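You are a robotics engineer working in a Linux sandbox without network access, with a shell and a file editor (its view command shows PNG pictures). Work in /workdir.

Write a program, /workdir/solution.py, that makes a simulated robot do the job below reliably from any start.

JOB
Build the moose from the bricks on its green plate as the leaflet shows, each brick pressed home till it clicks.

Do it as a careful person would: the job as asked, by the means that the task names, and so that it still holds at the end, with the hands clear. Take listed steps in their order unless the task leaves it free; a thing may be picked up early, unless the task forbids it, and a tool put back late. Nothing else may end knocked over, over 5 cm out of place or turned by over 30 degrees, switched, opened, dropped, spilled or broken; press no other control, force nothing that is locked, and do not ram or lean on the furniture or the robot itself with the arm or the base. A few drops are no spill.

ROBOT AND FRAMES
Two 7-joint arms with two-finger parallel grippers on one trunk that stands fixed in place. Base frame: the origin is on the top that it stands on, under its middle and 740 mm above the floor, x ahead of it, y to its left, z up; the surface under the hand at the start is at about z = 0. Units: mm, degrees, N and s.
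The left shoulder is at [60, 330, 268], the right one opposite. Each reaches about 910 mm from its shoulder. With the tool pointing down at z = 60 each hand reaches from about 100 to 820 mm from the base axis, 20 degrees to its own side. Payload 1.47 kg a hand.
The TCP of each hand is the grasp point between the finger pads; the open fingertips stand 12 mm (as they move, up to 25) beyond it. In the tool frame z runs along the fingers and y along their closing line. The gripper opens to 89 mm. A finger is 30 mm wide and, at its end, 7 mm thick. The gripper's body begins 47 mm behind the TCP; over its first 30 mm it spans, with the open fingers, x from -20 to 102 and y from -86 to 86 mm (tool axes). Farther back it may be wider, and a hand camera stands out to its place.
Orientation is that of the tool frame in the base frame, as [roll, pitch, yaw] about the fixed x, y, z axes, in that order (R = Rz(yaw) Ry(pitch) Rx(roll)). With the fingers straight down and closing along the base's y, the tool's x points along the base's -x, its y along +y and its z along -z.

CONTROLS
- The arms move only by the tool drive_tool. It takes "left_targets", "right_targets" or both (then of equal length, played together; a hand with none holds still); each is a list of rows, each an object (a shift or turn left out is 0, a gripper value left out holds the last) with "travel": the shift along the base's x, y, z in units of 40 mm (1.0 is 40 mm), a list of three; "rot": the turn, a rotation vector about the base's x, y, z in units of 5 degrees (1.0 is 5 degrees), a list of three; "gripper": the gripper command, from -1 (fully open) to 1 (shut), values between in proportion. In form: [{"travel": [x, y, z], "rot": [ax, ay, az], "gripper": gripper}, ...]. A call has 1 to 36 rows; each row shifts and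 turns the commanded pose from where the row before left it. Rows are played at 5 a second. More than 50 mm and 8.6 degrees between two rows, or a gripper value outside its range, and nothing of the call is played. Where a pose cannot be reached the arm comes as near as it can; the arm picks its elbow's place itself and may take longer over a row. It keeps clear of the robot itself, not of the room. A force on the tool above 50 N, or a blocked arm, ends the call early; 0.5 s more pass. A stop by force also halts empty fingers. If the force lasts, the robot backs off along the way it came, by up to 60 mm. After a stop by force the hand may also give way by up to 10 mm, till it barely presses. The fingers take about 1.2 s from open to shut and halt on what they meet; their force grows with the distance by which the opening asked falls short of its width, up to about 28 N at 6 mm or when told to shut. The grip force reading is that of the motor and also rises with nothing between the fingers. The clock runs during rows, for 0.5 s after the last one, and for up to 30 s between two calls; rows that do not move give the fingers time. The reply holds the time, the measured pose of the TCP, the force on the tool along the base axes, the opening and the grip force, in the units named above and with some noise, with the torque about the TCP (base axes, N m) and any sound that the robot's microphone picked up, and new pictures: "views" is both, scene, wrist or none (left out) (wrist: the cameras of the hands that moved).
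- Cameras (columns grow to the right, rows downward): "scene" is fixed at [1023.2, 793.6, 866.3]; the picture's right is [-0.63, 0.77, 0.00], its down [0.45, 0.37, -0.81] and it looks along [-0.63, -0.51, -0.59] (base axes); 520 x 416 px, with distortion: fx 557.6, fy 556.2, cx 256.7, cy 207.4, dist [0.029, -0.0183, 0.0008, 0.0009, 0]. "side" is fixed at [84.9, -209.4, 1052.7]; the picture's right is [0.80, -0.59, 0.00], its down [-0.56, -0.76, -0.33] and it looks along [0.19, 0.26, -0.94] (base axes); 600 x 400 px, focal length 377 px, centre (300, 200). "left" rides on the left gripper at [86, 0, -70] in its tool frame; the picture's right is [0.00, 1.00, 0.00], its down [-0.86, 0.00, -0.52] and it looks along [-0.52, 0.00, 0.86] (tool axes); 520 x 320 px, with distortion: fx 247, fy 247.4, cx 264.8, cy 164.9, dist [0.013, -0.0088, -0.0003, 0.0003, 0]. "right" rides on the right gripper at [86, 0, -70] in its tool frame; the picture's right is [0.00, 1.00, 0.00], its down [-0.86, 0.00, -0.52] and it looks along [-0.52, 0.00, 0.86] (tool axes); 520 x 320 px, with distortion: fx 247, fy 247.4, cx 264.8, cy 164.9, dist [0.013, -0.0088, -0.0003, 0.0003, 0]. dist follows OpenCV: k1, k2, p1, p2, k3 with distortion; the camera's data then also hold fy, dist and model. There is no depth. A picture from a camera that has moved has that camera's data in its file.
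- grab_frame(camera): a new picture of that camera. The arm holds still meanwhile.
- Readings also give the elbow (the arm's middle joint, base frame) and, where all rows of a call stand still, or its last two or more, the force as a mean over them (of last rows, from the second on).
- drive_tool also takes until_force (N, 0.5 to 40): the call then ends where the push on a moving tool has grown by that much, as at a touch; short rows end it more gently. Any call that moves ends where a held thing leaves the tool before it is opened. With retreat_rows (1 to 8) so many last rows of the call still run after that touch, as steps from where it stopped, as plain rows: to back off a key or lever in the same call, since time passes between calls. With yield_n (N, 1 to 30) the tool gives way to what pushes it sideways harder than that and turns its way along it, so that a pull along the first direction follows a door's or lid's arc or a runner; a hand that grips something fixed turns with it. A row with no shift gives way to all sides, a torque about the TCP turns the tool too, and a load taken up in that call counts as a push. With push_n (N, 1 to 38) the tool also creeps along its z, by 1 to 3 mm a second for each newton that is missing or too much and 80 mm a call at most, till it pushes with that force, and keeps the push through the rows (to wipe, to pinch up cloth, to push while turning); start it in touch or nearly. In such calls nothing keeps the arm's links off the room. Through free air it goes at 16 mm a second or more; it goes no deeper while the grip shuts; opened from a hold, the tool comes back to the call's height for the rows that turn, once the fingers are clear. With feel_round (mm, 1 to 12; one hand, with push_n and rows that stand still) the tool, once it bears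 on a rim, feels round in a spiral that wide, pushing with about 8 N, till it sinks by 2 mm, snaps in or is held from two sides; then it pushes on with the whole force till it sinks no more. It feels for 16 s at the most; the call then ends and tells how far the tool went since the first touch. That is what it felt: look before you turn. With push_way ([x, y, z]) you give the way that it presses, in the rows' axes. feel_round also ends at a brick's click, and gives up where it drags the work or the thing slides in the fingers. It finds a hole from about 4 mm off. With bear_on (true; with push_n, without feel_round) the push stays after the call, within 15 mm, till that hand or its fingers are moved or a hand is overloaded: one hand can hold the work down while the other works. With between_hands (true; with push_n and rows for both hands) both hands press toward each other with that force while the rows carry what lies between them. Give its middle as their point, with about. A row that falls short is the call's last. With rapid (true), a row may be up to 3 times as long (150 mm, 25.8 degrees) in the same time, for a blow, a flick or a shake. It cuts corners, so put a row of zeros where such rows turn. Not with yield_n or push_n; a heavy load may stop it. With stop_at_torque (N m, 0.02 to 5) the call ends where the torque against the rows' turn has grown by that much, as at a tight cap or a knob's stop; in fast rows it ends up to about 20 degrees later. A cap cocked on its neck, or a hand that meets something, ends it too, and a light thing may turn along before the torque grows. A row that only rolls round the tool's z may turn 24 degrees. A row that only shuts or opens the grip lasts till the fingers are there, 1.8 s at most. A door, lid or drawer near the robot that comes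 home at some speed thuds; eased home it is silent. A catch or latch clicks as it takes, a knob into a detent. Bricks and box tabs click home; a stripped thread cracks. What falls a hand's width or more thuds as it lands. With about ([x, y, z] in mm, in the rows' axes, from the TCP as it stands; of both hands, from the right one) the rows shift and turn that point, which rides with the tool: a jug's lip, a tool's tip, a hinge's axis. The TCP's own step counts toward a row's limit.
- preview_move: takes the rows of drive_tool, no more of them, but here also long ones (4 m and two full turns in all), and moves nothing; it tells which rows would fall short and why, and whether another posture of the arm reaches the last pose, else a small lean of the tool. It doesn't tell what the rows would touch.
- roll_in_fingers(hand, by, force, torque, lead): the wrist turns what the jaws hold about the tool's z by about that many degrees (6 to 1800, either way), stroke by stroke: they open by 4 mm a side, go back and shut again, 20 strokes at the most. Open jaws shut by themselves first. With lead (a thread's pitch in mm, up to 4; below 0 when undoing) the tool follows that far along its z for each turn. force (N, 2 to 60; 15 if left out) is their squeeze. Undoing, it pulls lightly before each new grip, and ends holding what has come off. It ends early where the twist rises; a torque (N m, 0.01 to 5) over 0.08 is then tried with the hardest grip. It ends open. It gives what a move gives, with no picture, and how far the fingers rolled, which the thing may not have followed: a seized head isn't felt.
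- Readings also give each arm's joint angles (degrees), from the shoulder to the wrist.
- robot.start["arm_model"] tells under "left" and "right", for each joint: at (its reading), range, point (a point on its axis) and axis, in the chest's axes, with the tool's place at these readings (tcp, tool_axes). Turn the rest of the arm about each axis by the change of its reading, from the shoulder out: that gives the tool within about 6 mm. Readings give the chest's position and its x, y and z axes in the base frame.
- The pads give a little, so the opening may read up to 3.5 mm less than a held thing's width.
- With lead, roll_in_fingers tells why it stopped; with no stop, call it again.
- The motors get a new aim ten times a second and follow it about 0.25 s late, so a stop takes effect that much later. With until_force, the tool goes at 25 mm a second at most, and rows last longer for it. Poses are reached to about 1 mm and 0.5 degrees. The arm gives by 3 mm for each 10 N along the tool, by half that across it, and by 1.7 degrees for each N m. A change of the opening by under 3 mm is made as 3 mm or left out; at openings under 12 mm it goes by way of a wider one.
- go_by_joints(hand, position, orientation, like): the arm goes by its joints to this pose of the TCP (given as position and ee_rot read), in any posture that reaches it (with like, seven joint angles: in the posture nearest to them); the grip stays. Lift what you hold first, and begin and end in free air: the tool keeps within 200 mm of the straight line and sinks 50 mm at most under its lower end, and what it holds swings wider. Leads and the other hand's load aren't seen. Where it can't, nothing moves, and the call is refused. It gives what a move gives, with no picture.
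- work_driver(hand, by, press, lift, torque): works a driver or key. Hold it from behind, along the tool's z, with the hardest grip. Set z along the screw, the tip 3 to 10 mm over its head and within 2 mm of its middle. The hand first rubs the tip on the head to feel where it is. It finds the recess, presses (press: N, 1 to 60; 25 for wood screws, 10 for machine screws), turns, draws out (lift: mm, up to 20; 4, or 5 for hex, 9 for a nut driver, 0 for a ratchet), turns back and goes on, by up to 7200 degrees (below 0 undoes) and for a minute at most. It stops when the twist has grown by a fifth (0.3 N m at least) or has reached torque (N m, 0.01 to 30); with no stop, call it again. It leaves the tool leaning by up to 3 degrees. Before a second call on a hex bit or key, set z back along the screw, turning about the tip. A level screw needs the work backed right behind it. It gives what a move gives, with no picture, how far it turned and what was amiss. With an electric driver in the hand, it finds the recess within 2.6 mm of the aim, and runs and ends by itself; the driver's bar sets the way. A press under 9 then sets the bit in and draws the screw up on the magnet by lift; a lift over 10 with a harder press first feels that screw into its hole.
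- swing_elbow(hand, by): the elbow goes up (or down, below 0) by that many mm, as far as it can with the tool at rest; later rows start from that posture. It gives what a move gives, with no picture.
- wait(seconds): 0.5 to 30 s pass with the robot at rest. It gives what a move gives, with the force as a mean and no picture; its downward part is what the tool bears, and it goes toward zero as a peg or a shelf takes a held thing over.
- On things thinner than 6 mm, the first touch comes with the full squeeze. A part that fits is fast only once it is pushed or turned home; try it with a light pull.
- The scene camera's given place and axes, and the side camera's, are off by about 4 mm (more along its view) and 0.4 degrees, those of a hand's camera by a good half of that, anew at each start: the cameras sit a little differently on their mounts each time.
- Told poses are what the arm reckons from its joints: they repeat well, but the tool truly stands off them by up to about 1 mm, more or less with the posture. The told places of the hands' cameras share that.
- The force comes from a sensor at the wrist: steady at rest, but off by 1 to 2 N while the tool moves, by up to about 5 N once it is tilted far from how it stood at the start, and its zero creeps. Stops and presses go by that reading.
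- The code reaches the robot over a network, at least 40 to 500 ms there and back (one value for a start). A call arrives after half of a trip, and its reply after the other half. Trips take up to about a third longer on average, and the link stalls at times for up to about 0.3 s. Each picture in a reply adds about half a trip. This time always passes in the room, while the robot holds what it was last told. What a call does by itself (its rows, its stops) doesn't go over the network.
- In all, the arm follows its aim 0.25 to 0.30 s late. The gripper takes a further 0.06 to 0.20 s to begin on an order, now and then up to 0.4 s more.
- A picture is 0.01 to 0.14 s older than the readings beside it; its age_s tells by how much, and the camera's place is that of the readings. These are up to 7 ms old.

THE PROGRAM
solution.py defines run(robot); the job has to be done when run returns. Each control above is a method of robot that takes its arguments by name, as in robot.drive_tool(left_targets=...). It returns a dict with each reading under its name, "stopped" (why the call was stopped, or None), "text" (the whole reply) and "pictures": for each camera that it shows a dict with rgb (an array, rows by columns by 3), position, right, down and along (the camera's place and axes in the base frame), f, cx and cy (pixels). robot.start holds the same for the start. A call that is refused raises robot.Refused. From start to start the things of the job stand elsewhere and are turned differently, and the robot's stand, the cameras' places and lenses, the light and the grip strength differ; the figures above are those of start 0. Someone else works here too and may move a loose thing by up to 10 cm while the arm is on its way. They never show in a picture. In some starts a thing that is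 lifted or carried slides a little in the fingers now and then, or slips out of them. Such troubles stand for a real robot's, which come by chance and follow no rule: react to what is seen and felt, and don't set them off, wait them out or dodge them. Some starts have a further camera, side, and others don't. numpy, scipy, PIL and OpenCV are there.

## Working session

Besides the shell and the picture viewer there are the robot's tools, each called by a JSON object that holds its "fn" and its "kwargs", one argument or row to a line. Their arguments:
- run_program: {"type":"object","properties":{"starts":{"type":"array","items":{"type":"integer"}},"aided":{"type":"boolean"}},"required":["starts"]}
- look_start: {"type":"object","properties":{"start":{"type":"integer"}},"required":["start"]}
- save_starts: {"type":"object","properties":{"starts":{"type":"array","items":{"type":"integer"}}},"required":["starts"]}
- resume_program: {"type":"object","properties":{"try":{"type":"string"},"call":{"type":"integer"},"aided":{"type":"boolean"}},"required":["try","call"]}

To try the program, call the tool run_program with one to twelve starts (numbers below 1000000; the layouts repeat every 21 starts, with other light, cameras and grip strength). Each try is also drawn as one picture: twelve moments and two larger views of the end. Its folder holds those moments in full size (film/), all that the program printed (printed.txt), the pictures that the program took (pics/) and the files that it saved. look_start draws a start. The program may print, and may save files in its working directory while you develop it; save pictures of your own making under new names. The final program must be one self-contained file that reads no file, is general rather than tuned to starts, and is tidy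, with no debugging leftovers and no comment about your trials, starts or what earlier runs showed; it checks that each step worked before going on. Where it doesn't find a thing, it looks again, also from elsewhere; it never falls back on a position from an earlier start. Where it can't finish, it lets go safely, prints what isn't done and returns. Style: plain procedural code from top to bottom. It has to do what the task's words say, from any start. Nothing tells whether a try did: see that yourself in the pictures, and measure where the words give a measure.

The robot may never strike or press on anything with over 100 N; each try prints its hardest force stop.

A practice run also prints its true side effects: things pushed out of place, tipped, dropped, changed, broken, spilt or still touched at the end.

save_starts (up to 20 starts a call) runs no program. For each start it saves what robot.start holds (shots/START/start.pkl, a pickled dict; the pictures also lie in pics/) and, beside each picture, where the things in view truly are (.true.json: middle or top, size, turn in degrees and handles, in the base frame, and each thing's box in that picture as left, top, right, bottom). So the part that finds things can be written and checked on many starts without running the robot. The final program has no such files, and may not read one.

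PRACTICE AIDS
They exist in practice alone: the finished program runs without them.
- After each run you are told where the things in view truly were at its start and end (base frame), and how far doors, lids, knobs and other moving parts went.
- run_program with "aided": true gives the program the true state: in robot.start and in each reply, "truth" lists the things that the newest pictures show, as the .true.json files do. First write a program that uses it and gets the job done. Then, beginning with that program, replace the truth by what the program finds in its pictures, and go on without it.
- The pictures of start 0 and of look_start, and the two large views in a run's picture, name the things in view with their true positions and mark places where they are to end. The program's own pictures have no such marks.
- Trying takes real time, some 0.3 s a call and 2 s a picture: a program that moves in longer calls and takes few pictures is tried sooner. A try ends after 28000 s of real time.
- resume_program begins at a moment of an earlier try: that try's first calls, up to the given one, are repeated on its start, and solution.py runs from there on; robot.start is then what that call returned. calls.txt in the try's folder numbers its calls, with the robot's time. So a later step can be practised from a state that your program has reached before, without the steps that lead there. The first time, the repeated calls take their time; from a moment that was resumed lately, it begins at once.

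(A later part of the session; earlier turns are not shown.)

```bash
cd /workdir/w && wc -l vis.py mot.py main.py hook.py && cat vis.py
```

```text
  664 vis.py
  259 mot.py
  783 main.py
   39 hook.py
 1745 total
from itertools import product

import cv2
import numpy as np
from scipy import fft
from scipy.ndimage import maximum_filter
from scipy.optimize import linear_sum_assignment
from scipy.spatial.transform import Rotation

# Sizes of the bricks and of the mat, in mm.
PITCH, HIGH, THIN, PLAY = 16.0, 19.2, 6.4, 0.1
STUD_HIGH, STUD_R, HOLE_R, LIP, WALL = 4.2, 4.75, 3.0, 3.5, 2.0
MAT = 9.0

# The leaflet in its order: colour, shape, middle in stud columns and rows of the plate, height above the plate, turn.
LEAFLET = [
    ('grey', '2x2', 1.5, 1.5, 0, 0), ('grey', '2x2', 5.5, 1.5, 0, 0), ('white', '2x2', 8.5, 4.5, 0, 0),
    ('brown', '2x2', 1.5, 1.5, HIGH, 0), ('brown', '2x2', 5.5, 1.5, HIGH, 0), ('white', '2x2', 8.5, 4.5, HIGH, 0),
    ('brown', '2x6', 3.5, 1.5, 2 * HIGH, 0), ('yellow', '2x2', 8.5, 4.5, 2 * HIGH, 0),
    ('brown', '2x3', 2, 1.5, 3 * HIGH, 0), ('brown', '2x4', 5.5, 1.5, 3 * HIGH, 0),
    ('brown', 'slope', 3.5, 1.5, 4 * HIGH, 180), ('brown', '2x4', 6.5, 1.5, 4 * HIGH, 0),
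    ('brown', '2x2', 5.5, 1.5, 5 * HIGH, 0), ('black', 'long slope', 8, 1.5, 5 * HIGH, 0),
    ('beige', 'flat', 5.5, 1.5, 6 * HIGH, 90),
    ('beige', 'slope', 5.5, -0.5, 6 * HIGH + THIN, 90), ('beige', 'slope', 5.5, 3.5, 6 * HIGH + THIN, -90),
    ('beige', 'round', 6, -1, 7 * HIGH + THIN, 0), ('beige', 'round', 6, 4, 7 * HIGH + THIN, 0),
]
ANTLERS = LEAFLET[-4:]
COLOURS = {'grey': (148, 150, 138), 'white': (248, 253, 223), 'brown': (110, 68, 18), 'yellow': (236, 170, 22),
           'beige': (228, 205, 132), 'black': (40, 31, 16), 'mat': (120, 170, 150), 'wood': (238, 205, 130)}

X, Y, Z = np.eye(3)
SIDE = {'left': 1, 'right': -1}
AREA, CELL = ((-160, -760), (620, 760)), 4
OUTER, INNER, LIMB = 0, 1, 2

DOWN = np.diag([-1.0, 1, -1])
OPEN, WRIST, SHOULDER, REST, LOW, FAR = 88.7, 200, (60, 330), (230, 620, 280), 76, 30
LOOK, LIFT, HOVER = 70, 40, 30
ENTERED, FEELER = 3.55, (2.5, 0)
RETRIES = [(0, 0), (0, 0), (0, 0), (0.8, 0), (-0.8, 0), (0, 0.8), (0, -0.8)]
ROCKS = [X, -X + Y, -X - Y, X - Y, X + Y, -X]
SURVEY = [(330, 520, 90), (330, 330, 90), (310, 160, 90), (400, 140, 10), (410, 150, 180), (410, 470, 180), (270, 530, 180),
          (100, 570, 180), (330, 520, -90), (330, 320, -90), (300, 120, -120), (270, 140, 180), (120, 130, 180), (120, 150, 135)]
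CALIBRATION = [(-130, 100), (-45, 140), (45, 100), (130, 140)]
NAMES = sorted({piece[1] for piece in LEAFLET})

MOUNT = {hand: np.eye(4) for hand in SIDE}
AIM, NOW, SCENE = {}, {}, {}


# ---------------------------------------------------------------- geometry

def turn(vector):
    return Rotation.from_rotvec(vector, degrees=True).as_matrix()


def turn_of(matrix):
    return Rotation.from_matrix(matrix).as_rotvec(degrees=True)


def pose(place=(0, 0, 0), rotation=np.eye(3)):
    frame = np.eye(4)
    frame[:3, :3], frame[:3, 3] = rotation, place
    return frame


def inverse(frame):
    return pose(-frame[:3, 3] @ frame[:3, :3], frame[:3, :3].T)


def apply(frame, points):
    return points @ frame[:3, :3].T + frame[:3, 3]


def backed(frame, by):
    return frame @ pose(-Z * by)


def raised(frame, by):
    return pose(Z * by) @ frame


def nudged(frame, step):
    return pose(frame[:3, 3] + step[:3], turn(step[3:]) @ frame[:3, :3])


def difference(frame, other):
    return np.r_[frame[:3, 3] - other[:3, 3], turn_of(frame[:3, :3] @ other[:3, :3].T)]


def unit(vectors):
    return vectors / (np.linalg.norm(vectors, axis=-1, keepdims=True) + 1e-9)


def angle_between(first, second):
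    return np.degrees(np.arccos(np.clip(unit(first) @ unit(second), -1, 1)))


def grid_points(low, high, step, z):
    xs, ys = np.meshgrid(np.arange(low[0], high[0], step), np.arange(low[1], high[1], step), indexing='ij')
    return np.dstack([xs, ys, np.full(xs.shape, z)]).astype(float)


def box(frame, low, high):
    low, high = np.array(low, float), np.array(high, float)
    return frame @ pose((low + high) / 2), (high - low) / 2


def rod(start, end, radius):
    axis = unit(end - start)
    across = unit(np.cross(axis, X if abs(axis[0]) < 0.9 else Y))
    frame = pose(start, np.c_[across, np.cross(axis, across), axis])
    return box(frame, (-radius, -radius, 0), (radius, radius, np.linalg.norm(end - start)))


def first_hit(eye, rays, boxes):
    """Where each ray first enters a box, in lengths of that ray."""
    nearest = np.full(len(rays), np.inf)
    for frame, half in boxes:
        origin = (eye - frame[:3, 3]) @ frame[:3, :3]
        slope = 1 / (frame[:3, :3].T @ rays.T + 1e-12)
        middle, spread = -origin[:, None] * slope, half[:, None] * np.abs(slope)
        enter, leave = (middle - spread).max(0), (middle + spread).min(0)
        nearest = np.where((enter < leave) & (enter > 0), np.minimum(nearest, enter), nearest)
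    return nearest


# ---------------------------------------------------------------- shapes
# An edge point is a row: place, direction, the normals of its two faces, its kind, its weight,
# the response that chance would give it, and whether it belongs to the body.

def line_edge(start, end, first, second, traits):
    count = max(1, round(np.linalg.norm(end - start) / 2.5))
    return [np.r_[start + (end - start) * (k + 0.5) / count, unit(end - start), first, second, traits] for k in range(count)]


def ring_edge(middle, radius, face, outward, traits):
    spokes = turn(np.outer(np.linspace(0, 360, round(2.5 * radius), endpoint=False), Z)) @ X
    return [np.r_[middle + radius * spoke, np.cross(Z, spoke), face, outward * spoke, traits] for spoke in spokes]


def barrel_edges(middle, radius, height):
    edges = []
    for angle in range(0, 360, 15):
        foot = middle + radius * turn(Z * angle) @ X
        edges += line_edge(foot, foot + Z * height, turn(Z * (angle - 7.5)) @ X, turn(Z * (angle + 7.5)) @ X, (LIMB, 1, 0, 1))
    return edges


def make_shape(long, wide, height, sloped=False):
    """A piece with its origin in the middle of its underside; a slope falls toward x."""
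    a, b = long * PITCH / 2 - PLAY, wide * PITCH / 2 - PLAY
    body, faint = (OUTER, 1, 0.03, 1), (OUTER, 0.7, 0.3, 1)
    far_end = [(a, LIP), (PITCH - a, height)] if sloped else [(a, height)]
    profile = np.array([(x, 0, z) for x, z in [(-a, 0), (a, 0), *far_end, (-a, height)]])
    edges = []
    if long == 1:
        edges += ring_edge(Z * height, a, Z, 1, body) + ring_edge(Z * 0, a, -Z, 1, body) + ring_edge(Z * 0, STUD_R, -Z, 0, body)
        edges += barrel_edges(Z * 0, a, height) + barrel_edges(Z * height, STUD_R, STUD_HIGH)
    else:
        following = np.roll(profile, -1, 0)
        normals = unit(np.cross(Y, profile - following)) * -1
        for k, corner in enumerate(profile):
            edges += line_edge(corner - b * Y, corner + b * Y, normals[k - 1], normals[k], faint if sloped and k in (2, 3) else body)
            for side in (-Y, Y):
                edges += line_edge(corner + b * side, following[k] + b * side, normals[k], side, body)
    studs = np.array([((i - (long - 1) / 2) * PITCH, (j - (wide - 1) / 2) * PITCH, height)
                      for i in range(1 if sloped else long) for j in range(wide)])
    for foot in studs:
        edges += ring_edge(foot + Z * STUD_HIGH, STUD_R, Z, 1, (OUTER, 0.3, 0.2, 0))
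        edges += ring_edge(foot + Z * STUD_HIGH, HOLE_R, Z, 0, (OUTER, 0.7, 0.25, 0))
        edges += ring_edge(foot, STUD_R, Z, 1, (INNER, 0.5, 0.3, 0))
    hull = np.array([(x, y, z) for x, _, z in profile for y in (-b, b)] + list(studs + Z * STUD_HIGH))
    return {'edges': np.array(edges), 'studs': studs, 'hull': hull, 'half': np.array([a, b, height / 2]), 'height': height, 'sloped': sloped, 'long': long,
            'radius': a if long == 1 else np.hypot(a, b), 'repeat': 360 if sloped else 0 if long == 1 else 90 if long == wide else 180}


SHAPES = {'2x2': make_shape(2, 2, HIGH), '2x3': make_shape(3, 2, HIGH), '2x4': make_shape(4, 2, HIGH), '2x6': make_shape(6, 2, HIGH),
          'flat': make_shape(6, 2, THIN), 'slope': make_shape(2, 2, HIGH, True), 'long slope': make_shape(3, 2, HIGH, True),
          'round': make_shape(1, 1, HIGH), 'plate': make_shape(10, 6, THIN)}


def corners(shape):
    a, b, h = shape['half']
    return np.array([(x, y, z) for x in (-a, a) for y in (-b, b) for z in (0, 2 * h)])


def middle_of(shape, frame):
    return apply(frame, Z * shape['height'] / 2)


def footprint(shape, frame, points):
    """How far points lie outside a piece, seen from above."""
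    hull = cv2.convexHull(apply(frame, corners(shape))[:, :2].astype(np.float32))[:, 0]
    sides = unit(np.roll(hull, -1, 0) - hull) @ [[0, -1], [1, 0]]
    return ((points[..., None, :2] - hull) * sides).sum(-1).max(-1)


def resting(shape, rotation, place, ground):
    return pose(np.r_[place[:2] - rotation[:2, 2] * shape['height'] / 2, ground - (shape['hull'] @ rotation[2]).min()], rotation)


def finger_reach(width):
    return np.interp(width, [0, 16, 32, 40, 50, 70, 89], [24.3, 25.3, 24.7, 24.0, 22.8, 18.6, 12.1])


def hand_boxes(tool, width):
    """The gripper as boxes: first the two fingers, then their links, the body and the camera."""
    tip, inner = finger_reach(width), width / 2
    sides = [tool, tool @ pose(rotation=turn(Z * 180))]
    boxes = [box(side, (-15, inner, tip - 30), (15, inner + 8, tip)) for side in sides]
    boxes += [box(side, (-15, inner, tip - 60), (15, inner + 16, tip - 25)) for side in sides]
    boxes += [box(side, (-18, inner, tip - 100), (18, inner + 42, tip - 55)) for side in sides]
    return boxes + [box(tool, (-24, -52, -80), (24, 52, -47)), box(tool, (-40, -52, -230), (40, 52, -80)),
                    box(tool, (-58, -18, -115), (-30, 18, -72)), box(tool, (35, -22, -125), (108, 22, -58))]


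def drum(frame, radius, low, high):
    """An upright cylinder as four boxes."""
    return [box(frame @ pose(rotation=turn(Z * yaw)), (-0.93 * radius, -0.39 * radius, low), (0.93 * radius, 0.39 * radius, high))
            for yaw in (0, 45, 90, 135)]


def stand_boxes():
    boxes = drum(pose(), 51, 0, 45) + [box(pose(), (-115, -28, 40), (70, 28, 97)), rod(Z * 90, np.array([-150, 0, 620.0]), 20)]
    for side in SIDE.values():
        foot = pose((SHOULDER[0], SHOULDER[1] * side, 0))
        boxes += drum(foot, 53, 0, 330) + drum(foot, 65, 0, 11) + [box(foot, (-100, -40, 0), (0, 40, 60))]
    return boxes


STAND = stand_boxes()


# ---------------------------------------------------------------- pictures

def make_view(picture, hand, tool):
    """A hand camera's picture without distortion, with its edges."""
    f, cx, cy = picture['f'], picture['cx'], picture['cy']
    size = picture['rgb'].shape[1::-1]
    lens = np.array([[f, 0, cx], [0, picture.get('fy', f), cy], [0, 0, 1]])
    maps = cv2.initUndistortRectifyMap(lens, np.array(picture.get('dist', np.zeros(5)), float), None,
                                       np.array([[f, 0, cx], [0, f, cy], [0, 0, 1]]), size, cv2.CV_32FC1)
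    rgb = cv2.remap(picture['rgb'].astype(np.float32), *maps, cv2.INTER_CUBIC, borderMode=cv2.BORDER_REPLICATE).clip(0, 255)
    smooth, level = cv2.GaussianBlur(rgb, (0, 0), 0.6), cv2.GaussianBlur(rgb, (0, 0), 2.5) + 14
    gx, gy = (cv2.Scharr(smooth, -1, *way) / 32 / level for way in ((1, 0), (0, 1)))
    tensor = np.dstack([(gx * gx).mean(2), (gx * gy).mean(2), (gy * gy).mean(2)])
    dimness = (level ** -2).mean(2)
    grain = np.percentile((tensor[..., 0] + tensor[..., 2]) / dimness, 20)
    tensor /= (0.022 ** 2 + 4 * grain * dimness)[..., None]
    field = np.dstack([tensor[..., 0] - tensor[..., 2], 2 * tensor[..., 1]]) / (tensor[..., :1] + tensor[..., 2:] + 1)
    axes = Rotation.from_matrix(np.c_[picture['right'], picture['down'], picture['along']]).as_matrix()
    return {'hand': hand, 'tool': tool, 'told': pose(picture['position'], axes), 'f': f, 'centre': np.array([cx, cy]),
            'rgb': rgb.astype(np.uint8), 'tensor': tensor.astype(np.float16), 'field': field.astype(np.float16),
            'depth': np.full(rgb.shape[:2], 1e4, np.float16)}


def screened(view, boxes):
    """The view with what lies behind these boxes counted as unseen."""
    eye, size = camera(view), view['depth'].shape
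    rows, columns = np.mgrid[1:size[0]:2, 1:size[1]:2]
    rays = np.c_[(np.c_[columns.ravel(), rows.ravel()] - view['centre']) / view['f'], np.ones(rows.size)] @ eye[:3, :3].T
    depth = first_hit(eye[:3, 3], rays, boxes).reshape(rows.shape).clip(0, 1e4).astype(np.float32)
    depth = cv2.resize(cv2.erode(depth, np.ones((5, 5))), size[::-1], interpolation=cv2.INTER_NEAREST)
    return dict(view, depth=np.minimum(view['depth'], depth).astype(np.float16))


def camera(view):
    return view['told'] @ MOUNT[view['hand']]


def project(view, points):
    """Pixels and depths of points, and whether the camera sees them."""
    frame = camera(view)
    local = (points - frame[:3, 3]) @ frame[:3, :3]
    depth = np.maximum(local[..., 2], 1e-3)
    pixels = view['centre'] + view['f'] * local[..., :2] / depth[..., None]
    rows, columns = view['depth'].shape
    inside = (np.abs(pixels - [columns / 2, rows / 2]) < [columns / 2 - 4, rows / 2 - 4]).all(-1)
    at = np.where(inside[..., None], pixels, 0).astype(int)
    return pixels, depth, inside & (depth < view['depth'][at[..., 1], at[..., 0]])


def sample(image, pixels, blur=0.0):
    grid = np.clip(pixels, 0, np.array(image.shape[1::-1]) - 1).reshape(len(pixels), -1, 2)
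    low, high = (grid.min((0, 1)) - 3 * blur).clip(0).astype(int), (grid.max((0, 1)) + 3 * blur).astype(int) + 2
    patch = image[low[1]:high[1], low[0]:high[0]].astype(np.float32)
    if blur:
        patch = cv2.GaussianBlur(patch, (0, 0), blur)
    values = cv2.remap(patch, (grid - low).astype(np.float32), None, cv2.INTER_LINEAR, borderMode=cv2.BORDER_REPLICATE)
    return values.reshape(pixels.shape[:-1] + image.shape[2:])


def best_views(views, place, most=5, radius=18):
    """The views that show a place nearest, most fully and in the best light."""
    ring = place + radius * np.array([[0, 0, 0], X, Y, -X, -Y])
    rated = []
    for k, view in enumerate(views):
        pixels, _, seen = project(view, ring)
        if seen.mean() > 0.5:
            light = min(sample(view['rgb'], pixels).mean() + 5, 50)
            rated.append((-seen.mean() ** 2 * light ** 0.5 / np.linalg.norm(camera(view)[:3, 3] - place), k))
    return [views[k] for _, k in sorted(rated)[:most]]


# ---------------------------------------------------------------- fitting shapes to pictures

def facing(edges, eye):
    """Which edge points show from an eye, and which of them lie on the outline."""
    sight = eye[..., None, :] - edges[:, :3]
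    first, second = (sight * edges[:, 6:9]).sum(-1) > 0, (sight * edges[:, 9:12]).sum(-1) > 0
    return np.choose(edges[:, 12].astype(int), [first | second, first & second, first ^ second]), first ^ second


def outline(view, edges, frame, boxes=()):
    """The edge points that a view shows: places, pixels, normals, pixels per mm, weights and chance responses."""
< truncated lines 323-384 >
...h @ np.diag(1 / np.array(freedom, float) ** 2) @ both.T
    for reach in reaches:
        slopes, offsets, weights = map(np.concatenate, zip(*[edge_equations(view, edges, frame, reach, boxes(frame)) for view in views]))
        slopes = slopes @ about(frame)
        weighted = slopes.T * weights / 2
        frame = nudged(frame, np.linalg.solve(weighted @ slopes + stiffness, weighted @ offsets - stiffness @ difference(frame, start)))
    return frame


def search(views, shape, frames, shift, step=1.5):
    """The best of these poses of a shape when each may slide level by up to shift, with its score."""
    edges, frames = shape['edges'], np.array(frames)
    middle = middle_of(shape, frames[0]) + Z * 0.3 * shape['height']
    size = fft.next_fast_len(int(2 * (shape['radius'] + shift + 14) / step))
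    low = middle[:2] - size * step / 2
    points = edges[:, :3] @ frames[:, :3, :3].transpose(0, 2, 1) + frames[:, None, :3, 3]
    tangents = edges[:, 3:6] @ frames[:, :3, :3].transpose(0, 2, 1)
    spectrum, norm = 0, 1e-6
    for view in views:
        eye = camera(view)[:3, 3]
        pixels, depth, seen = project(view, grid_points(low, low + (size - 0.5) * step, step, middle[2]))
        scale = view['f'] / max(depth[size // 2, size // 2], 60)
        field = sample(view['field'], pixels, 0.6 * step * scale) * seen[..., None]
        along = (project(view, points + tangents * 0.5)[0] - project(view, points)[0]) @ [1, 1j] * 2 / scale
        weights = edges[:, 13] * np.abs(along).clip(0, 1.2) * facing(edges, ((eye - frames[:, :3, 3])[:, None] @ frames[:, :3, :3])[:, 0])[0]
        cast = eye + (points - eye) * ((middle[2] - eye[2]) / (points[..., 2:] - eye[2]))
        cells = np.rint((cast[..., :2] - low) / step).astype(int) % size
        templates = np.zeros((len(frames), size, size), np.complex64)
        np.add.at(templates, (np.arange(len(frames))[:, None], cells[..., 0], cells[..., 1]),
                  (-weights * np.exp(2j * np.angle(along))).astype(np.complex64))
        spectrum = spectrum + fft.fft2(templates, overwrite_x=True).conj() * fft.fft2(field[..., 0] + 1j * field[..., 1])
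        norm = norm + weights.sum(1)
    slides = np.arange(-int(shift / step), int(shift / step) + 1)
    scores = fft.ifft2(spectrum, overwrite_x=True).real[:, slides[:, None], slides] / np.sqrt(norm)[:, None, None]
    k, i, j = np.unravel_index(scores.argmax(), scores.shape)
    return scores[k, i, j], pose((slides[i] * step, slides[j] * step, 0)) @ frames[k]


def calibrate(views, frame):
    """Fit the mounts of both hand cameras and the plate's pose to views of the plate."""
    edges = SHAPES['plate']['edges']
    mounts = np.concatenate([difference(MOUNT[hand], pose()) for hand in SIDE])
    stiffness = np.r_[[1e-3] * 6, np.tile([1 / 5, 1 / 5, 1 / 16, 12, 12, 12], 2)]
    for reach in (7, 7, 5, 4, 3, 3, 2, 2, 1.5, 1, 1, 0.7):
        normal, pull = np.diag(stiffness), -stiffness * np.r_[np.zeros(6), mounts]
        for view in views:
            slopes, offsets, weights = edge_equations(view, edges[edges[:, 15] > 0] if reach > 2.5 else edges, frame, reach)
            eye, first = camera(view), 6 if view['hand'] == 'left' else 12
            full = np.zeros((len(slopes), 18))
            full[:, :6] = slopes @ about(frame)
            full[:, first:first + 6] = -slopes @ about(eye) @ np.kron(np.eye(2), eye[:3, :3])
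            weighted = full.T * weights * 20 / (weights.sum() + 20)
            normal, pull = normal + weighted @ full, pull + weighted @ offsets
        step = np.linalg.solve(normal, pull)
        frame, mounts = nudged(frame, step[:6]), mounts + step[6:]
        MOUNT.update(left=nudged(pose(), mounts[:6]), right=nudged(pose(), mounts[6:]))
    return frame


# ---------------------------------------------------------------- finding things

def chart(views, measure, z):
    """Each view's measure on the cells of the work area, and how well the view sees each cell."""
    points = grid_points(*AREA, CELL, z)
    values, weights = [], []
    for view in views:
        pixels, _, seen = project(view, points)
        values.append(sample(measure(view), pixels))
        weights.append((seen * (250 / np.linalg.norm(points - camera(view)[:3, 3], axis=-1)) ** 3).astype(np.float32))
    return np.array(values), np.array(weights)


def mosaic(views):
    colours, weights = chart(views, lambda view: cv2.GaussianBlur(view['rgb'], (0, 0), 1.2), MAT)
    weights = weights * (colours.mean(-1) + 5)
    return cv2.split(np.einsum('vxyc,vxy->xyc', colours, weights) / (weights.sum(0)[..., None] + 0.1))


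def cornerness(view):
    tensor = view['tensor'].astype(np.float32)
    tensor /= tensor[..., :1] + tensor[..., 2:] + 10
    xx, xy, yy = cv2.split(cv2.GaussianBlur(tensor, (0, 0), 5))
    return xx + yy - np.hypot(xx - yy, 2 * xy)


def clutter(views):
    """How much the views agree that something with corners lies on each cell."""
    values, weights = chart(views, cornerness, 20)
    mean = np.exp((np.log(values + 0.02) * weights).sum(0) / (weights.sum(0) + 1e-6)) * (weights.sum(0) > 0.1)
    return cv2.GaussianBlur(mean, (0, 0), 1.5)


def peak(values):
    return np.r_[AREA[0] + CELL * np.array(np.unravel_index(values.argmax(), values.shape)), 0.0]


def find_mat(views):
    red, green, _ = mosaic(views)
    mask = cv2.morphologyEx((green > 1.08 * red).astype(np.uint8), cv2.MORPH_OPEN, np.ones((3, 3)))
    count, labels, stats, _ = cv2.connectedComponentsWithStats(mask)
    if count < 2:
        return None
    mask = labels == 1 + stats[1:, cv2.CC_STAT_AREA].argmax()
    mask &= (mask.sum(1) > 0.45 * mask.sum(1).max())[:, None] & (mask.sum(0) > 0.45 * mask.sum(0).max())
    middle, sides, angle = cv2.minAreaRect(np.argwhere(mask).astype(np.float32) * CELL)
    return pose(np.r_[np.add(middle, AREA[0]), 0], turn(Z * angle)), np.array(sides) / 2 + 3


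def off_mat(mat, points):
    """How far points lie outside the mat (below 0: inside)."""
    frame, half = mat
    return (np.abs(apply(inverse(frame), points)[..., :2]) - half).max(-1)


def find_plate(views):
    red, green, blue = mosaic(views)
    place = peak(cv2.blur((green - np.maximum(red, blue)).clip(0, None), (24, 24)))
    shape = SHAPES['plate']
    return search(best_views(views, place, 4, 60), shape, [resting(shape, turn(Z * yaw), place, MAT - 2) for yaw in range(0, 180, 3)], 50, 2.5)[1]


def stances(shape, place, mat):
    """The poses in which a piece may rest around a place, in groups of one tilt and height."""
    frame, half = mat
    radius, gap, local = shape['radius'], off_mat(mat, place), apply(inverse(frame), place)
    bases = [(np.eye(3), shape['repeat'])] + [(turn(Y * 90), 360)] * (shape['long'] == 1)
    groups = []
    for base, repeat in bases:
        spins = turn(np.outer(np.linspace(0, repeat, max(1, round(repeat * max(radius, 18) / 260)), endpoint=False), Z)) @ base
        for ground in [0.0] * int(gap > -10) + [MAT] * int(gap < radius):
            groups.append([resting(shape, spin, place, ground) for spin in spins])
        for axis in (0, 1):
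            if max(gap, abs(abs(local[axis]) - half[axis])) < radius + 10:
                hinge = np.cross(Z, frame[:3, axis] * np.sign(local[axis]))
                groups += [[resting(shape, turn(hinge * tilt) @ spin, place, 0) for spin in spins] for tilt in (11, 23)]
    return groups


def grounded(shape, frame, mat):
    """A piece's pose set flat on the mat or the table, or None if it leans or lies on something else."""
    middle, axis = middle_of(shape, frame), np.abs(frame[2, :3]).argmax()
    up = frame[:3, axis] * np.sign(frame[2, axis])
    flat = resting(shape, turn(unit(np.cross(up, Z)) * angle_between(up, Z)) @ frame[:3, :3], middle, 0)
    height, gap = middle[2] - middle_of(shape, flat)[2], off_mat(mat, middle)
    at_edge = abs(gap) < shape['radius'] + 5
    ground = MAT * (height > MAT / 2 if at_edge else gap < 0)
    return raised(flat, ground) if angle_between(up, Z) < (4 if at_edge else 8) and abs(height - ground) < 5 else None


def tint(views, shape, frame, mat):
    """A piece's colour in the light that the ground around it shows, as logarithms."""
    a, b, h = shape['half']
    if shape['sloped']:
        spots = [(x, y, np.interp(x, [PITCH - a, a], [HIGH, LIP])) for x in (20 - a, a - 6) for y in (-9, 0, 9)]
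    elif shape['long'] == 1:
        spots = [(x, y, 2 * h) for x in (-4.4, 4.4) for y in (-4.4, 4.4)]
    else:
        spots = [(x, y, 2 * h) for x in np.arange(PITCH - a, a - 8, PITCH) for y in (-12, 0, 12)] + [(4 - a, 0, 2 * h), (a - 4, 0, 2 * h)]
    spots = apply(frame, np.array(spots))
    around = grid_points(frame[:2, 3] - a - 30, frame[:2, 3] + a + 30, 5, 0).reshape(-1, 3)
    gap, side = footprint(shape, frame, around), off_mat(mat, around)
    near = (gap > 6) & (gap < 18) & (np.abs(side) > 8)
    around, on_mat = around[near], side[near] < 0
    around[:, 2] = MAT * on_mat
    ground = np.log(np.where(on_mat[:, None], COLOURS['mat'], COLOURS['wood']))
    values, weights = [], []
    for view in views:
        eye = camera(view)[:3, 3]
        pixels, _, seen = project(view, spots)
        beside, _, free = project(view, around)
        free &= first_hit(eye, around - eye, [box(frame, (-a - 2, -b - 2, 0), (a + 2, b + 2, 2 * h + 6))]) > 1
        if seen.sum() > 2 and free.sum() > 5:
            light = np.log(sample(view['rgb'], beside[free]) + 4) - ground[free]
            values.append(np.median(np.log(sample(view['rgb'], pixels[seen]) + 4), 0) - np.median(light, 0))
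            weights.append(np.exp(2 * min(np.percentile(light.mean(1), 20), -0.3)))
    if not values:
        return None
    return np.percentile(values, 40, axis=0, weights=weights, method='inverted_cdf')


def colour_gap(shade, colour):
    if shade is None:
        return 0.5
    gap = shade - np.log(COLOURS[colour])
    return np.hypot(1.5 * gap[:2].mean(), 0.6 * (gap[0] - gap[2]))


def guesses(views, place, mat, names):
    """Shapes and poses that might explain what lies at a place."""
    views = best_views(views, place * [1, 1, 0] + Z * 18)
    if not views:
        return []
    rough = [(*search(views[:4], SHAPES[name], group, SHAPES[name]['half'][0] + 6), name)
             for name in names for group in stances(SHAPES[name], place, mat)]
    rough.sort(key=lambda item: -item[0])
    found = []
    for k, (score, start, name) in enumerate(rough):
        if score < 0.45 * rough[0][0] * (name != 'round') or sum(other[2] == name for other in rough[:k]) >= 3:
            continue
        shape = SHAPES[name]
        level = abs(off_mat(mat, start[:3, 3])) > shape['radius'] + 5
        for start in [start] + [start @ pose(Z * HIGH, turn(Y * 180))] * int(name == 'round' and start[2, 2] < 0.5):
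            frame = refine(views, shape['edges'], start, [5, 5, 1, 0.3, 0.3, 10] if level else [5, 5, 3, 6, 6, 10], (2.5, 2, 1.5, 1, 1))
            score, mean = evidence(views, shape['edges'], frame)
            if mean > 0.06 and clear_of_stand(apply(frame, corners(shape) * 0.7)).all():
                flat = grounded(shape, frame, mat)
                found.append({'shape': name, 'pose': frame if flat is None else flat, 'score': score, 'mean': mean})
    return found


def clear_of_stand(points):
    """Whether points lie beside the feet of the arms and the trunk."""
    x, y = points[..., 0], np.abs(points[..., 1])
    return (np.hypot(x - SHOULDER[0], y - SHOULDER[1]) > 62) & (np.hypot(x, y) > 50) & ((np.abs(x - 5) > 55) | (np.abs(y - SHOULDER[1]) > 45))


def settle(pool, known):
    """The best guesses that don't overlap, each with the other shapes that it might have."""
    things = []
    for guess in sorted(pool, key=lambda item: -item['score']):
        if any(overlap(guess, other) for other in known):
            continue
        rivals = [thing for thing in things if overlap(guess, thing)]
        if not rivals:
            things.append(dict(guess, options={guess['shape']: guess}))
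        elif len(rivals) == 1:
            rivals[0]['options'].setdefault(guess['shape'], guess)
    return things


def overlap(first, second):
    if np.linalg.norm(first['pose'][:2, 3] - second['pose'][:2, 3]) > SHAPES[first['shape']]['radius'] + SHAPES[second['shape']]['radius'] + 20:
        return False

    def inside(one, other):
        spots = np.array([(x, y, 1) for x in np.linspace(-0.85, 0.85, 7) for y in (-0.8, 0, 0.8)]) * SHAPES[one['shape']]['half']
        return (footprint(SHAPES[other['shape']], other['pose'], apply(one['pose'], spots)) < -2).any()
    return inside(first, second) or inside(second, first)


def find_things(views, mat, known, names, region, tries):
    """Things in a region of the chart that aren't among the known ones, the clearest first."""
    cells = grid_points(*AREA, CELL, 0)
    busy = clutter(views) * region
    pool, things, tried = [], [], []
    for _ in range(tries):
        clear = [thing for thing in things if thing['mean'] > 0.2]
        left = busy * np.all([footprint(SHAPES[thing['shape']], thing['pose'], cells) > 15 for thing in known + clear], 0)
        middles = [middle_of(SHAPES[thing['shape']], thing['pose']) * [1, 1, 0] for thing in clear]
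        untried = [middle for middle in middles if np.linalg.norm(tried - middle, axis=1).min() > 20]
        if not untried and left.max() < 0.08:
            break
        place = untried[0] if untried else peak(left)
        tried.append(place)
        busy[np.linalg.norm(cells - place, axis=-1) < 22] = 0
        pool += guesses(views, place, mat, names)
        things = settle(pool, known)
    for thing in things:
        shape = SHAPES[thing['shape']]
        thing['tint'] = tint(best_views(views, middle_of(shape, thing['pose']), 7), shape, thing['pose'], mat)
    return things


def likeness(thing, colour, name):
    """How well a thing passes for a piece of the leaflet; below 0 it doesn't."""
    if name not in thing['options']:
        return -1
    option = thing['options'][name]
    return 2 * option['score'] / thing['score'] - 1.9 + 1.8 * min(option['mean'] / 0.25, 1) - min(colour_gap(thing['tint'], colour), 1.2)


def match_up(things, wanted):
    """For each wanted piece the thing that is taken for it, or None."""
    merit = np.array([[likeness(thing, *piece[:2]) for thing in things] + [0.0] * len(wanted) for piece in wanted], ndmin=2)
    return [things[k] if k < len(things) else None for k in linear_sum_assignment(-merit)[1]]


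def mat_ends(mat):
    """How far ahead of the robot the mat begins and ends."""
    ahead = apply(mat[0], np.array([(x, y, 0) for x in (-1, 1) for y in (-1, 1)]) * np.r_[mat[1], 0])[:, 0]
    return ahead.min(), ahead.max()


def work_region(mat):
    cells, (near, far) = grid_points(*AREA, CELL, 0), mat_ends(mat)
    region = (cells[..., 0] > near - 260) & (cells[..., 0] < far - 19) & (np.abs(cells[..., 1] - mat[0][1, 3]) < 520)
    return region & (cv2.erode(clear_of_stand(cells).astype(np.uint8), np.ones((7, 7))) > 0)
```

```bash
cd /workdir/w && cat mot.py && cat hook.py && cat mk.sh
```

```text
# ---------------------------------------------------------------- the arms

def order(control, **arguments):
    NOW['reading'] = getattr(NOW['robot'], control)(**arguments)
    NOW['sounds'] = ' '.join(line for line in NOW['reading']['text'].splitlines() if line.startswith('heard'))
    NOW['clicks'] += NOW['sounds'].count('click')
    NOW['joints'] += NOW['sounds'].count('click') - NOW['sounds'].count('pop')
    if any(l.startswith('heard') and l != 'heard: click' for l in heard()): note('  ', heard())  #dev
    return NOW['reading']


def tool_of(hand):
    reading = NOW['reading']
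    return pose(reading[hand + '_position'], Rotation.from_euler('xyz', reading[hand + '_ee_rot'], degrees=True).as_matrix())


def width_of(hand):
    return NOW['reading'][hand + '_grip_width']


def force_of(hand):
    return np.array(NOW['reading'][hand + '_contact_force'])


def torque_of(hand):
    return np.array(NOW['reading'][hand + '_torque'])


def other_hand(hand):
    return 'left' if hand == 'right' else 'right'


def hanging(place, yaw):
    return pose(place, turn(Z * yaw) @ DOWN)


def posture(hand, frame):
    """The wrist's distance and azimuth from the shoulder, the tool's height, its twist against the arm and its lean."""
    wrist = apply(frame, -WRIST * Z) - (SHOULDER[0], SHOULDER[1] * SIDE[hand], 0)
    azimuth = np.degrees(np.arctan2(wrist[1], wrist[0]))
    lean = unit(np.cross(-Z, frame[:3, 2])) * angle_between(-Z, frame[:3, 2])
    ahead = turn(-lean) @ frame[:3, 0]
    twist = (np.degrees(np.arctan2(ahead[1], ahead[0])) - azimuth + 180) % 360 - 180
    return np.r_[np.hypot(wrist[0], wrist[1]), azimuth, frame[2, 3], twist, lean]


def from_posture(hand, values):
    distance, azimuth, height, twist = values[:4]
    rotation = turn(values[4:]) @ turn(Z * (twist + azimuth + 180)) @ DOWN
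    wrist = turn(Z * azimuth) @ X * distance + (SHOULDER[0], SHOULDER[1] * SIDE[hand], 0)
    return pose(np.r_[wrist[:2] + WRIST * rotation[:2, 2], height], rotation)


def between(hand, start, end, step=46, swing=8):
    """Poses from after start to end, swinging about the shoulder and never across the wrist's stop."""
    first = posture(hand, start)
    change = posture(hand, end) - first
    if abs(change[3]) > 345:
        change[3] -= 360 * np.sign(change[3])
    trial = [from_posture(hand, first + change * part) for part in np.linspace(0, 1, 9)]
    steps = np.array([difference(b, a) for a, b in zip(trial, trial[1:])])
    count = int(8 * max(np.linalg.norm(steps[:, :3], axis=1).max() / step, np.linalg.norm(steps[:, 3:], axis=1).max() / swing)) + 1
    return [from_posture(hand, first + change * (k + 1) / count) for k in range(count)]


def rows_through(hand, frames, **pace):
    poses = [AIM[hand]]
    for frame in frames:
        poses += between(hand, poses[-1], frame, **pace)
    steps = [difference(b, a) for a, b in zip(poses, poses[1:])]
    return [{'travel': (step[:3] / 40).tolist(), 'rot': (step[3:] / 5).tolist()} for step in steps]


def in_reach(hand, frames):
    try:
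        text = NOW['robot'].preview_move(**{hand + '_targets': rows_through(hand, frames, step=130, swing=35)})['text']
    except NOW['robot'].Refused:
        note('   refused', __import__('sys').exc_info()[1])  #dev
        return False
    NOW['preview'] = text  #dev
    return 'every row is in reach' in text


def command(hand, frames, width=None, step=46, **options):
    """Send the tool through poses; tells whether nothing stopped it."""
    rows = rows_through(hand, frames, step=step)
    if width is not None:
        rows[0]['gripper'] = 1 - 2 * width / OPEN
    for first in range(0, len(rows), 36):
        if order('drive_tool', **{hand + '_targets': rows[first:first + 36]}, **options)['stopped']:
            if options.get('until_force', 9) > 2: note('  stopped', hand, NOW['reading']['stopped'][:90], np.round(difference(tool_of(hand), frames[-1]), 1))  #dev
            AIM[hand] = tool_of(hand)
            return False
    AIM[hand] = frames[-1]
    return True


def drive(hand, frames, width=None, step=46, **options):
    """Move the tool through poses in free air; tells whether it got to the last."""
    if not command(hand, frames, width, step, **options):
        return False
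    miss = difference(tool_of(hand), frames[-1])
    if np.linalg.norm(miss[:3]) < 4 and np.linalg.norm(miss[3:]) < 2:
        return True
    note('  missed', hand, np.round(miss, 1), heard())  #dev
    AIM[hand] = tool_of(hand)
    return False


def steady(hand):
    """The motors follow their aim in coarse steps, so a reading at rest only draws the reckoned aim part of the way."""
    AIM[hand] = nudged(AIM[hand], 0.45 * difference(tool_of(hand), AIM[hand]))


def home_in(hand, frame):
    """Correct the tool's place till it lies over a pose."""
    for _ in range(4):
        if np.linalg.norm(difference(tool_of(hand), frame)[:2]) < 0.45:
            break
        steady(hand)
        drive(hand, [frame])


def set_width(hand, width):
    order('drive_tool', **{hand + '_targets': [{'gripper': 1 - 2 * width / OPEN}]})


def go_by_joints(hand, frame):
    """Take a pose with the elbow up and in line with the hand."""
    _, azimuth, _, twist = posture(hand, frame)[:4]
    try:
        order('go_by_joints', hand=hand, position=frame[:3, 3].tolist(),
              orientation=Rotation.from_matrix(frame[:3, :3]).as_euler('xyz', degrees=True).tolist(),
              like=[-SIDE[hand] * azimuth, -15, 0, 125, 0, 70, SIDE[hand] * twist])
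    except NOW['robot'].Refused:
        note('  joints refused', __import__('sys').exc_info()[1])  #dev
        return
    AIM[hand] = tool_of(hand)


def snapshot(hand):
    other = other_hand(hand)
    view = make_view(NOW['reading']['pictures'][hand], hand, tool_of(hand))
    blockers = hand_boxes(tool_of(hand), width_of(hand))[:6] + hand_boxes(tool_of(other), width_of(other)) + STAND
    keep(view, hand, blockers)  #dev
    return screened(view, blockers)


def look(hand):
    order('drive_tool', **{hand + '_targets': [{}]}, views='wrist')
    steady(hand)
    return snapshot(hand)


# ---------------------------------------------------------------- keeping clear

def shape_boxes(name, frame, studs=STUD_HIGH, grow=0.0):
    a, b, h = SHAPES[name]['half'] + grow
    top = 2 * h - grow + studs
    if SHAPES[name]['sloped']:
        return [box(frame, (-a, -b, -grow), (PITCH - a, b, top)), box(frame, (-a, -b, -grow), (a, b, LIP + grow))] + [
            box(frame @ pose((a, 0, LIP + grow), turn(Y * np.degrees(np.arctan2(HIGH - LIP, 2 * a - PITCH)))),
                (-np.hypot(HIGH - LIP, 2 * a - PITCH), -b, -LIP), (0, b, 0))]
    if name == 'round':
        return drum(frame, a, -grow, top)
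    return [box(frame, (-a, -b, -grow), (a, b, top))]


def seat(piece):
    """Where a piece of the leaflet belongs, in the plate's frame."""
    _, _, column, row, height, yaw = piece
    return pose(((column - 4.5) * PITCH, (row - 2.5) * PITCH, THIN + height), turn(Z * yaw))


def model_boxes(plate, built, **sizes):
    return shape_boxes('plate', plate, **sizes) + [part for piece in built for part in shape_boxes(piece[1], plate @ seat(piece), **sizes)]


def ground_boxes():
    frame, half = SCENE['mat']
    return [box(pose(), (-200, -900, -50), (900, 900, 0)), box(frame, (*-half - 3, 0), (*half + 3, MAT))]


def obstacles(without=None):
    """The things on the table, as boxes."""
    leaflet = box(pose((mat_ends(SCENE['mat'])[1] - 4, SCENE['mat'][0][1, 3], 0), turn(Y * 25)), (0, -330, 0), (60, 330, 310))
    loose = [part for thing in SCENE['loose'] if thing is not without for part in shape_boxes(thing['shape'], thing['pose'])]
    return [leaflet] + loose + model_boxes(SCENE['plate'], SCENE['built'])


def gaps(boxes, others):
    """The gap from each box to the nearest of the others (below 0: they overlap), by separating axes."""
    first, first_half = map(np.array, zip(*boxes))
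    second, second_half = map(np.array, zip(*others))
    apart = first[:, None, :3, 3] - second[:, :3, 3]
    outside = np.linalg.norm((np.abs(np.einsum('nmi,mij->nmj', apart, second[:, :3, :3])) - second_half).clip(0), axis=-1)
    n, m = np.nonzero(outside - np.linalg.norm(first_half, axis=1)[:, None] < FAR)
    one, two = first[n, :3, :3].transpose(0, 2, 1), second[m, :3, :3].transpose(0, 2, 1)
    axes = np.concatenate([one, two, unit(np.cross(one[:, :, None], two[:, None]).reshape(-1, 9, 3))], 1)
    spans = np.abs(axes @ one.transpose(0, 2, 1)) @ first_half[n, :, None] + np.abs(axes @ two.transpose(0, 2, 1)) @ second_half[m, :, None]
    separation = np.where(np.linalg.norm(axes, axis=-1) > 0.5, (np.abs(axes @ apart[n, m, :, None]) - spans)[..., 0], -np.inf).max(1)
    nearest = np.full(len(first), float(FAR))
    np.minimum.at(nearest, n, separation)
    return nearest


def carried_boxes(tool, width, load):
    return hand_boxes(tool, width) + (shape_boxes(load['shape'], tool @ load['grip']) if load else [])


def route(hand, start, end, width, load, others):
    """Poses that lead from start to end as low as the things on the table allow, or None."""
    way = [start] + between(hand, start, end, 35, 16)
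    others = others + ground_boxes()
    heights = []
    for frame in way[1:-1]:
        for height in range(LOW, 330, 15):
            boxes = carried_boxes(raised(frame, height - frame[2, 3]), width, load)
            if gaps(boxes, others).min() > 16 and gaps(boxes, STAND).min() > 2:
                heights.append(height)
                break
        else:
            return None
    heights = np.array([start[2, 3], *heights, end[2, 3]])
    needed = np.r_[0, heights[1:-1], 0]
    heights = np.maximum.reduce([heights, np.roll(needed, 1), np.roll(needed, -1)])
    heights = np.minimum(np.maximum.accumulate(heights), np.maximum.accumulate(heights[::-1])[::-1])
    bends = [k for k in range(len(way)) if k in (0, len(way) - 1) or np.ptp(heights[k - 1:k + 2]) > 0.1]
    frames = [raised(way[k], heights[k] - way[k][2, 3]) for k in bends] + [end]
    return [frame for before, frame in zip([start] + frames, frames) if np.abs(difference(frame, before)).max() > 0.1] or [end]


def travel(hand, end, width=None):
    """Bring the hand and what it holds to a pose; tells whether it got there."""
    frames = route(hand, AIM[hand], end, width_of(hand) if width is None else width, SCENE['load'].get(hand), obstacles())
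    return frames is not None and in_reach(hand, frames) and drive(hand, frames, width)


def park(hand):
    """Bring a hand to its place of rest and set its elbow."""
    values = posture(hand, hanging((REST[0], REST[1] * SIDE[hand], REST[2]), 0))
    values[3] = np.clip(posture(hand, AIM[hand])[3], -100, 100)
    rest = from_posture(hand, values)
    if np.linalg.norm(AIM[hand][:3, 3] - rest[:3, 3]) > 20:
        if not travel(hand, rest):
            note('  park by joints', hand, NOW.get('preview', '')[-200:])  #dev
            drive(hand, [backed(AIM[hand], 60)])
            drive(hand, [raised(AIM[hand], max(REST[2] - AIM[hand][2, 3], 0))])
        go_by_joints(hand, rest)


def make_ready(hand):
    """Clear the way for a hand, and unwind its shoulder if it has to be."""
    park(other_hand(hand))
    if abs(NOW['reading'][hand + '_joint angles'][2]) > 70:
        note('  unwind', hand, NOW['reading'][hand + '_joint angles'])  #dev
        park(hand)


# ---- dev hook
import pickle as _pk, os as _os, glob as _gl, time as _tm
_T0 = _tm.time()
_N = {'view': 0, 'cp': 0}
np.set_printoptions(suppress=True, linewidth=200)
def note(*a):
    print(*[str(x).replace('  ', ' ').replace('  ', ' ') if isinstance(x, np.ndarray) else x for x in a], flush=True, file=open('log.txt', 'a'))
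def heard():
    return [l[:260] for l in NOW['reading']['text'].split('\n') if not any(l.startswith(k) for k in ('left_', 'right_', 'chest', 'clock', 'truth', 'left joints', 'right joints'))]
def keep(view, hand, blockers):
    _os.makedirs('v', exist_ok=True)
    r = NOW['reading']
    if 'truth' in r: NOW['truth'] = r['truth']
    _pk.dump(dict(pic=r['pictures'][hand], hand=hand, tool=view['tool'], width=width_of(hand), blockers=blockers, MOUNT=dict(MOUNT), SCENE=SCENE, clock=r['clock'], truth=r.get('truth')), open('v/%03d.pkl' % _N['view'], 'wb'))
    _N['view'] += 1
def against(name, frame):
    tag = 'v%d' % (_N['view'] - 1)
    T = NOW.get('truth')
    if not T: return tag
    c = apply(frame, Z * (SHAPES[name]['height'] + STUD_HIGH) / 2)
    T = [t for t in T if ('base plate' in t['name']) == (name == 'plate')]
    if not T: return tag
    t = min(T, key=lambda t: np.linalg.norm(t['centre'] - c))
    if np.linalg.norm(t['centre'] - c) > 15: return tag
    return tag + ' err %s %.1f' % (np.round(c - t['centre'], 1).tolist(), (np.degrees(np.arctan2(frame[1, 0], frame[0, 0])) - t['yaw'] + 45) % 90 - 45)
def checkpoint(tag, **more):
    _os.makedirs('cp', exist_ok=True)
    _pk.dump(dict(tag=tag, MOUNT=dict(MOUNT), AIM=AIM, SCENE=SCENE, more=more, joints=NOW['joints'], clock=NOW['reading']['clock']), open('cp/%07.1f_%s%d.pkl' % (NOW['reading']['clock'], tag, len(SCENE['built'])), 'wb'))
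def resume():
    if NOW['reading']['clock'] < 1: return False
    c = _pk.load(open(open('/workdir/w/resume.txt').read().strip(), 'rb'))
    MOUNT.update(c['MOUNT']); SCENE.update(c['SCENE']); NOW['more'] = c['more']; AIM.update(c.get('AIM', {})); NOW['joints'] = c.get('joints', len(SCENE['built'])); SCENE.setdefault('fallen', set()); SCENE.setdefault('tried', []); SCENE.setdefault('waiting', False); [t.setdefault('checked', False) for t in SCENE['loose']]
    note('resumed', c['tag'], c['clock'], NOW['reading']['clock'])
    return True
def final_check():
    import resource
    (lambda *a: (note(*a), print(*a)))('END built', len(SCENE['built']), 'joints', NOW['joints'], 'clock', NOW['reading']['clock'], 'real', int(_tm.time() - _T0), 'cpu', int(_tm.process_time()), 'MB', resource.getrusage(0).ru_maxrss // 1024)
#!/bin/bash
# dev build: mk.sh [extra.py]
cd /workdir/w; cat vis.py mot.py main.py hook.py $1 > ../solution.py; python3 -m pyflakes ../solution.py 2>/dev/null; python3 -c "import ast;ast.parse(open('/workdir/solution.py').read())"
```

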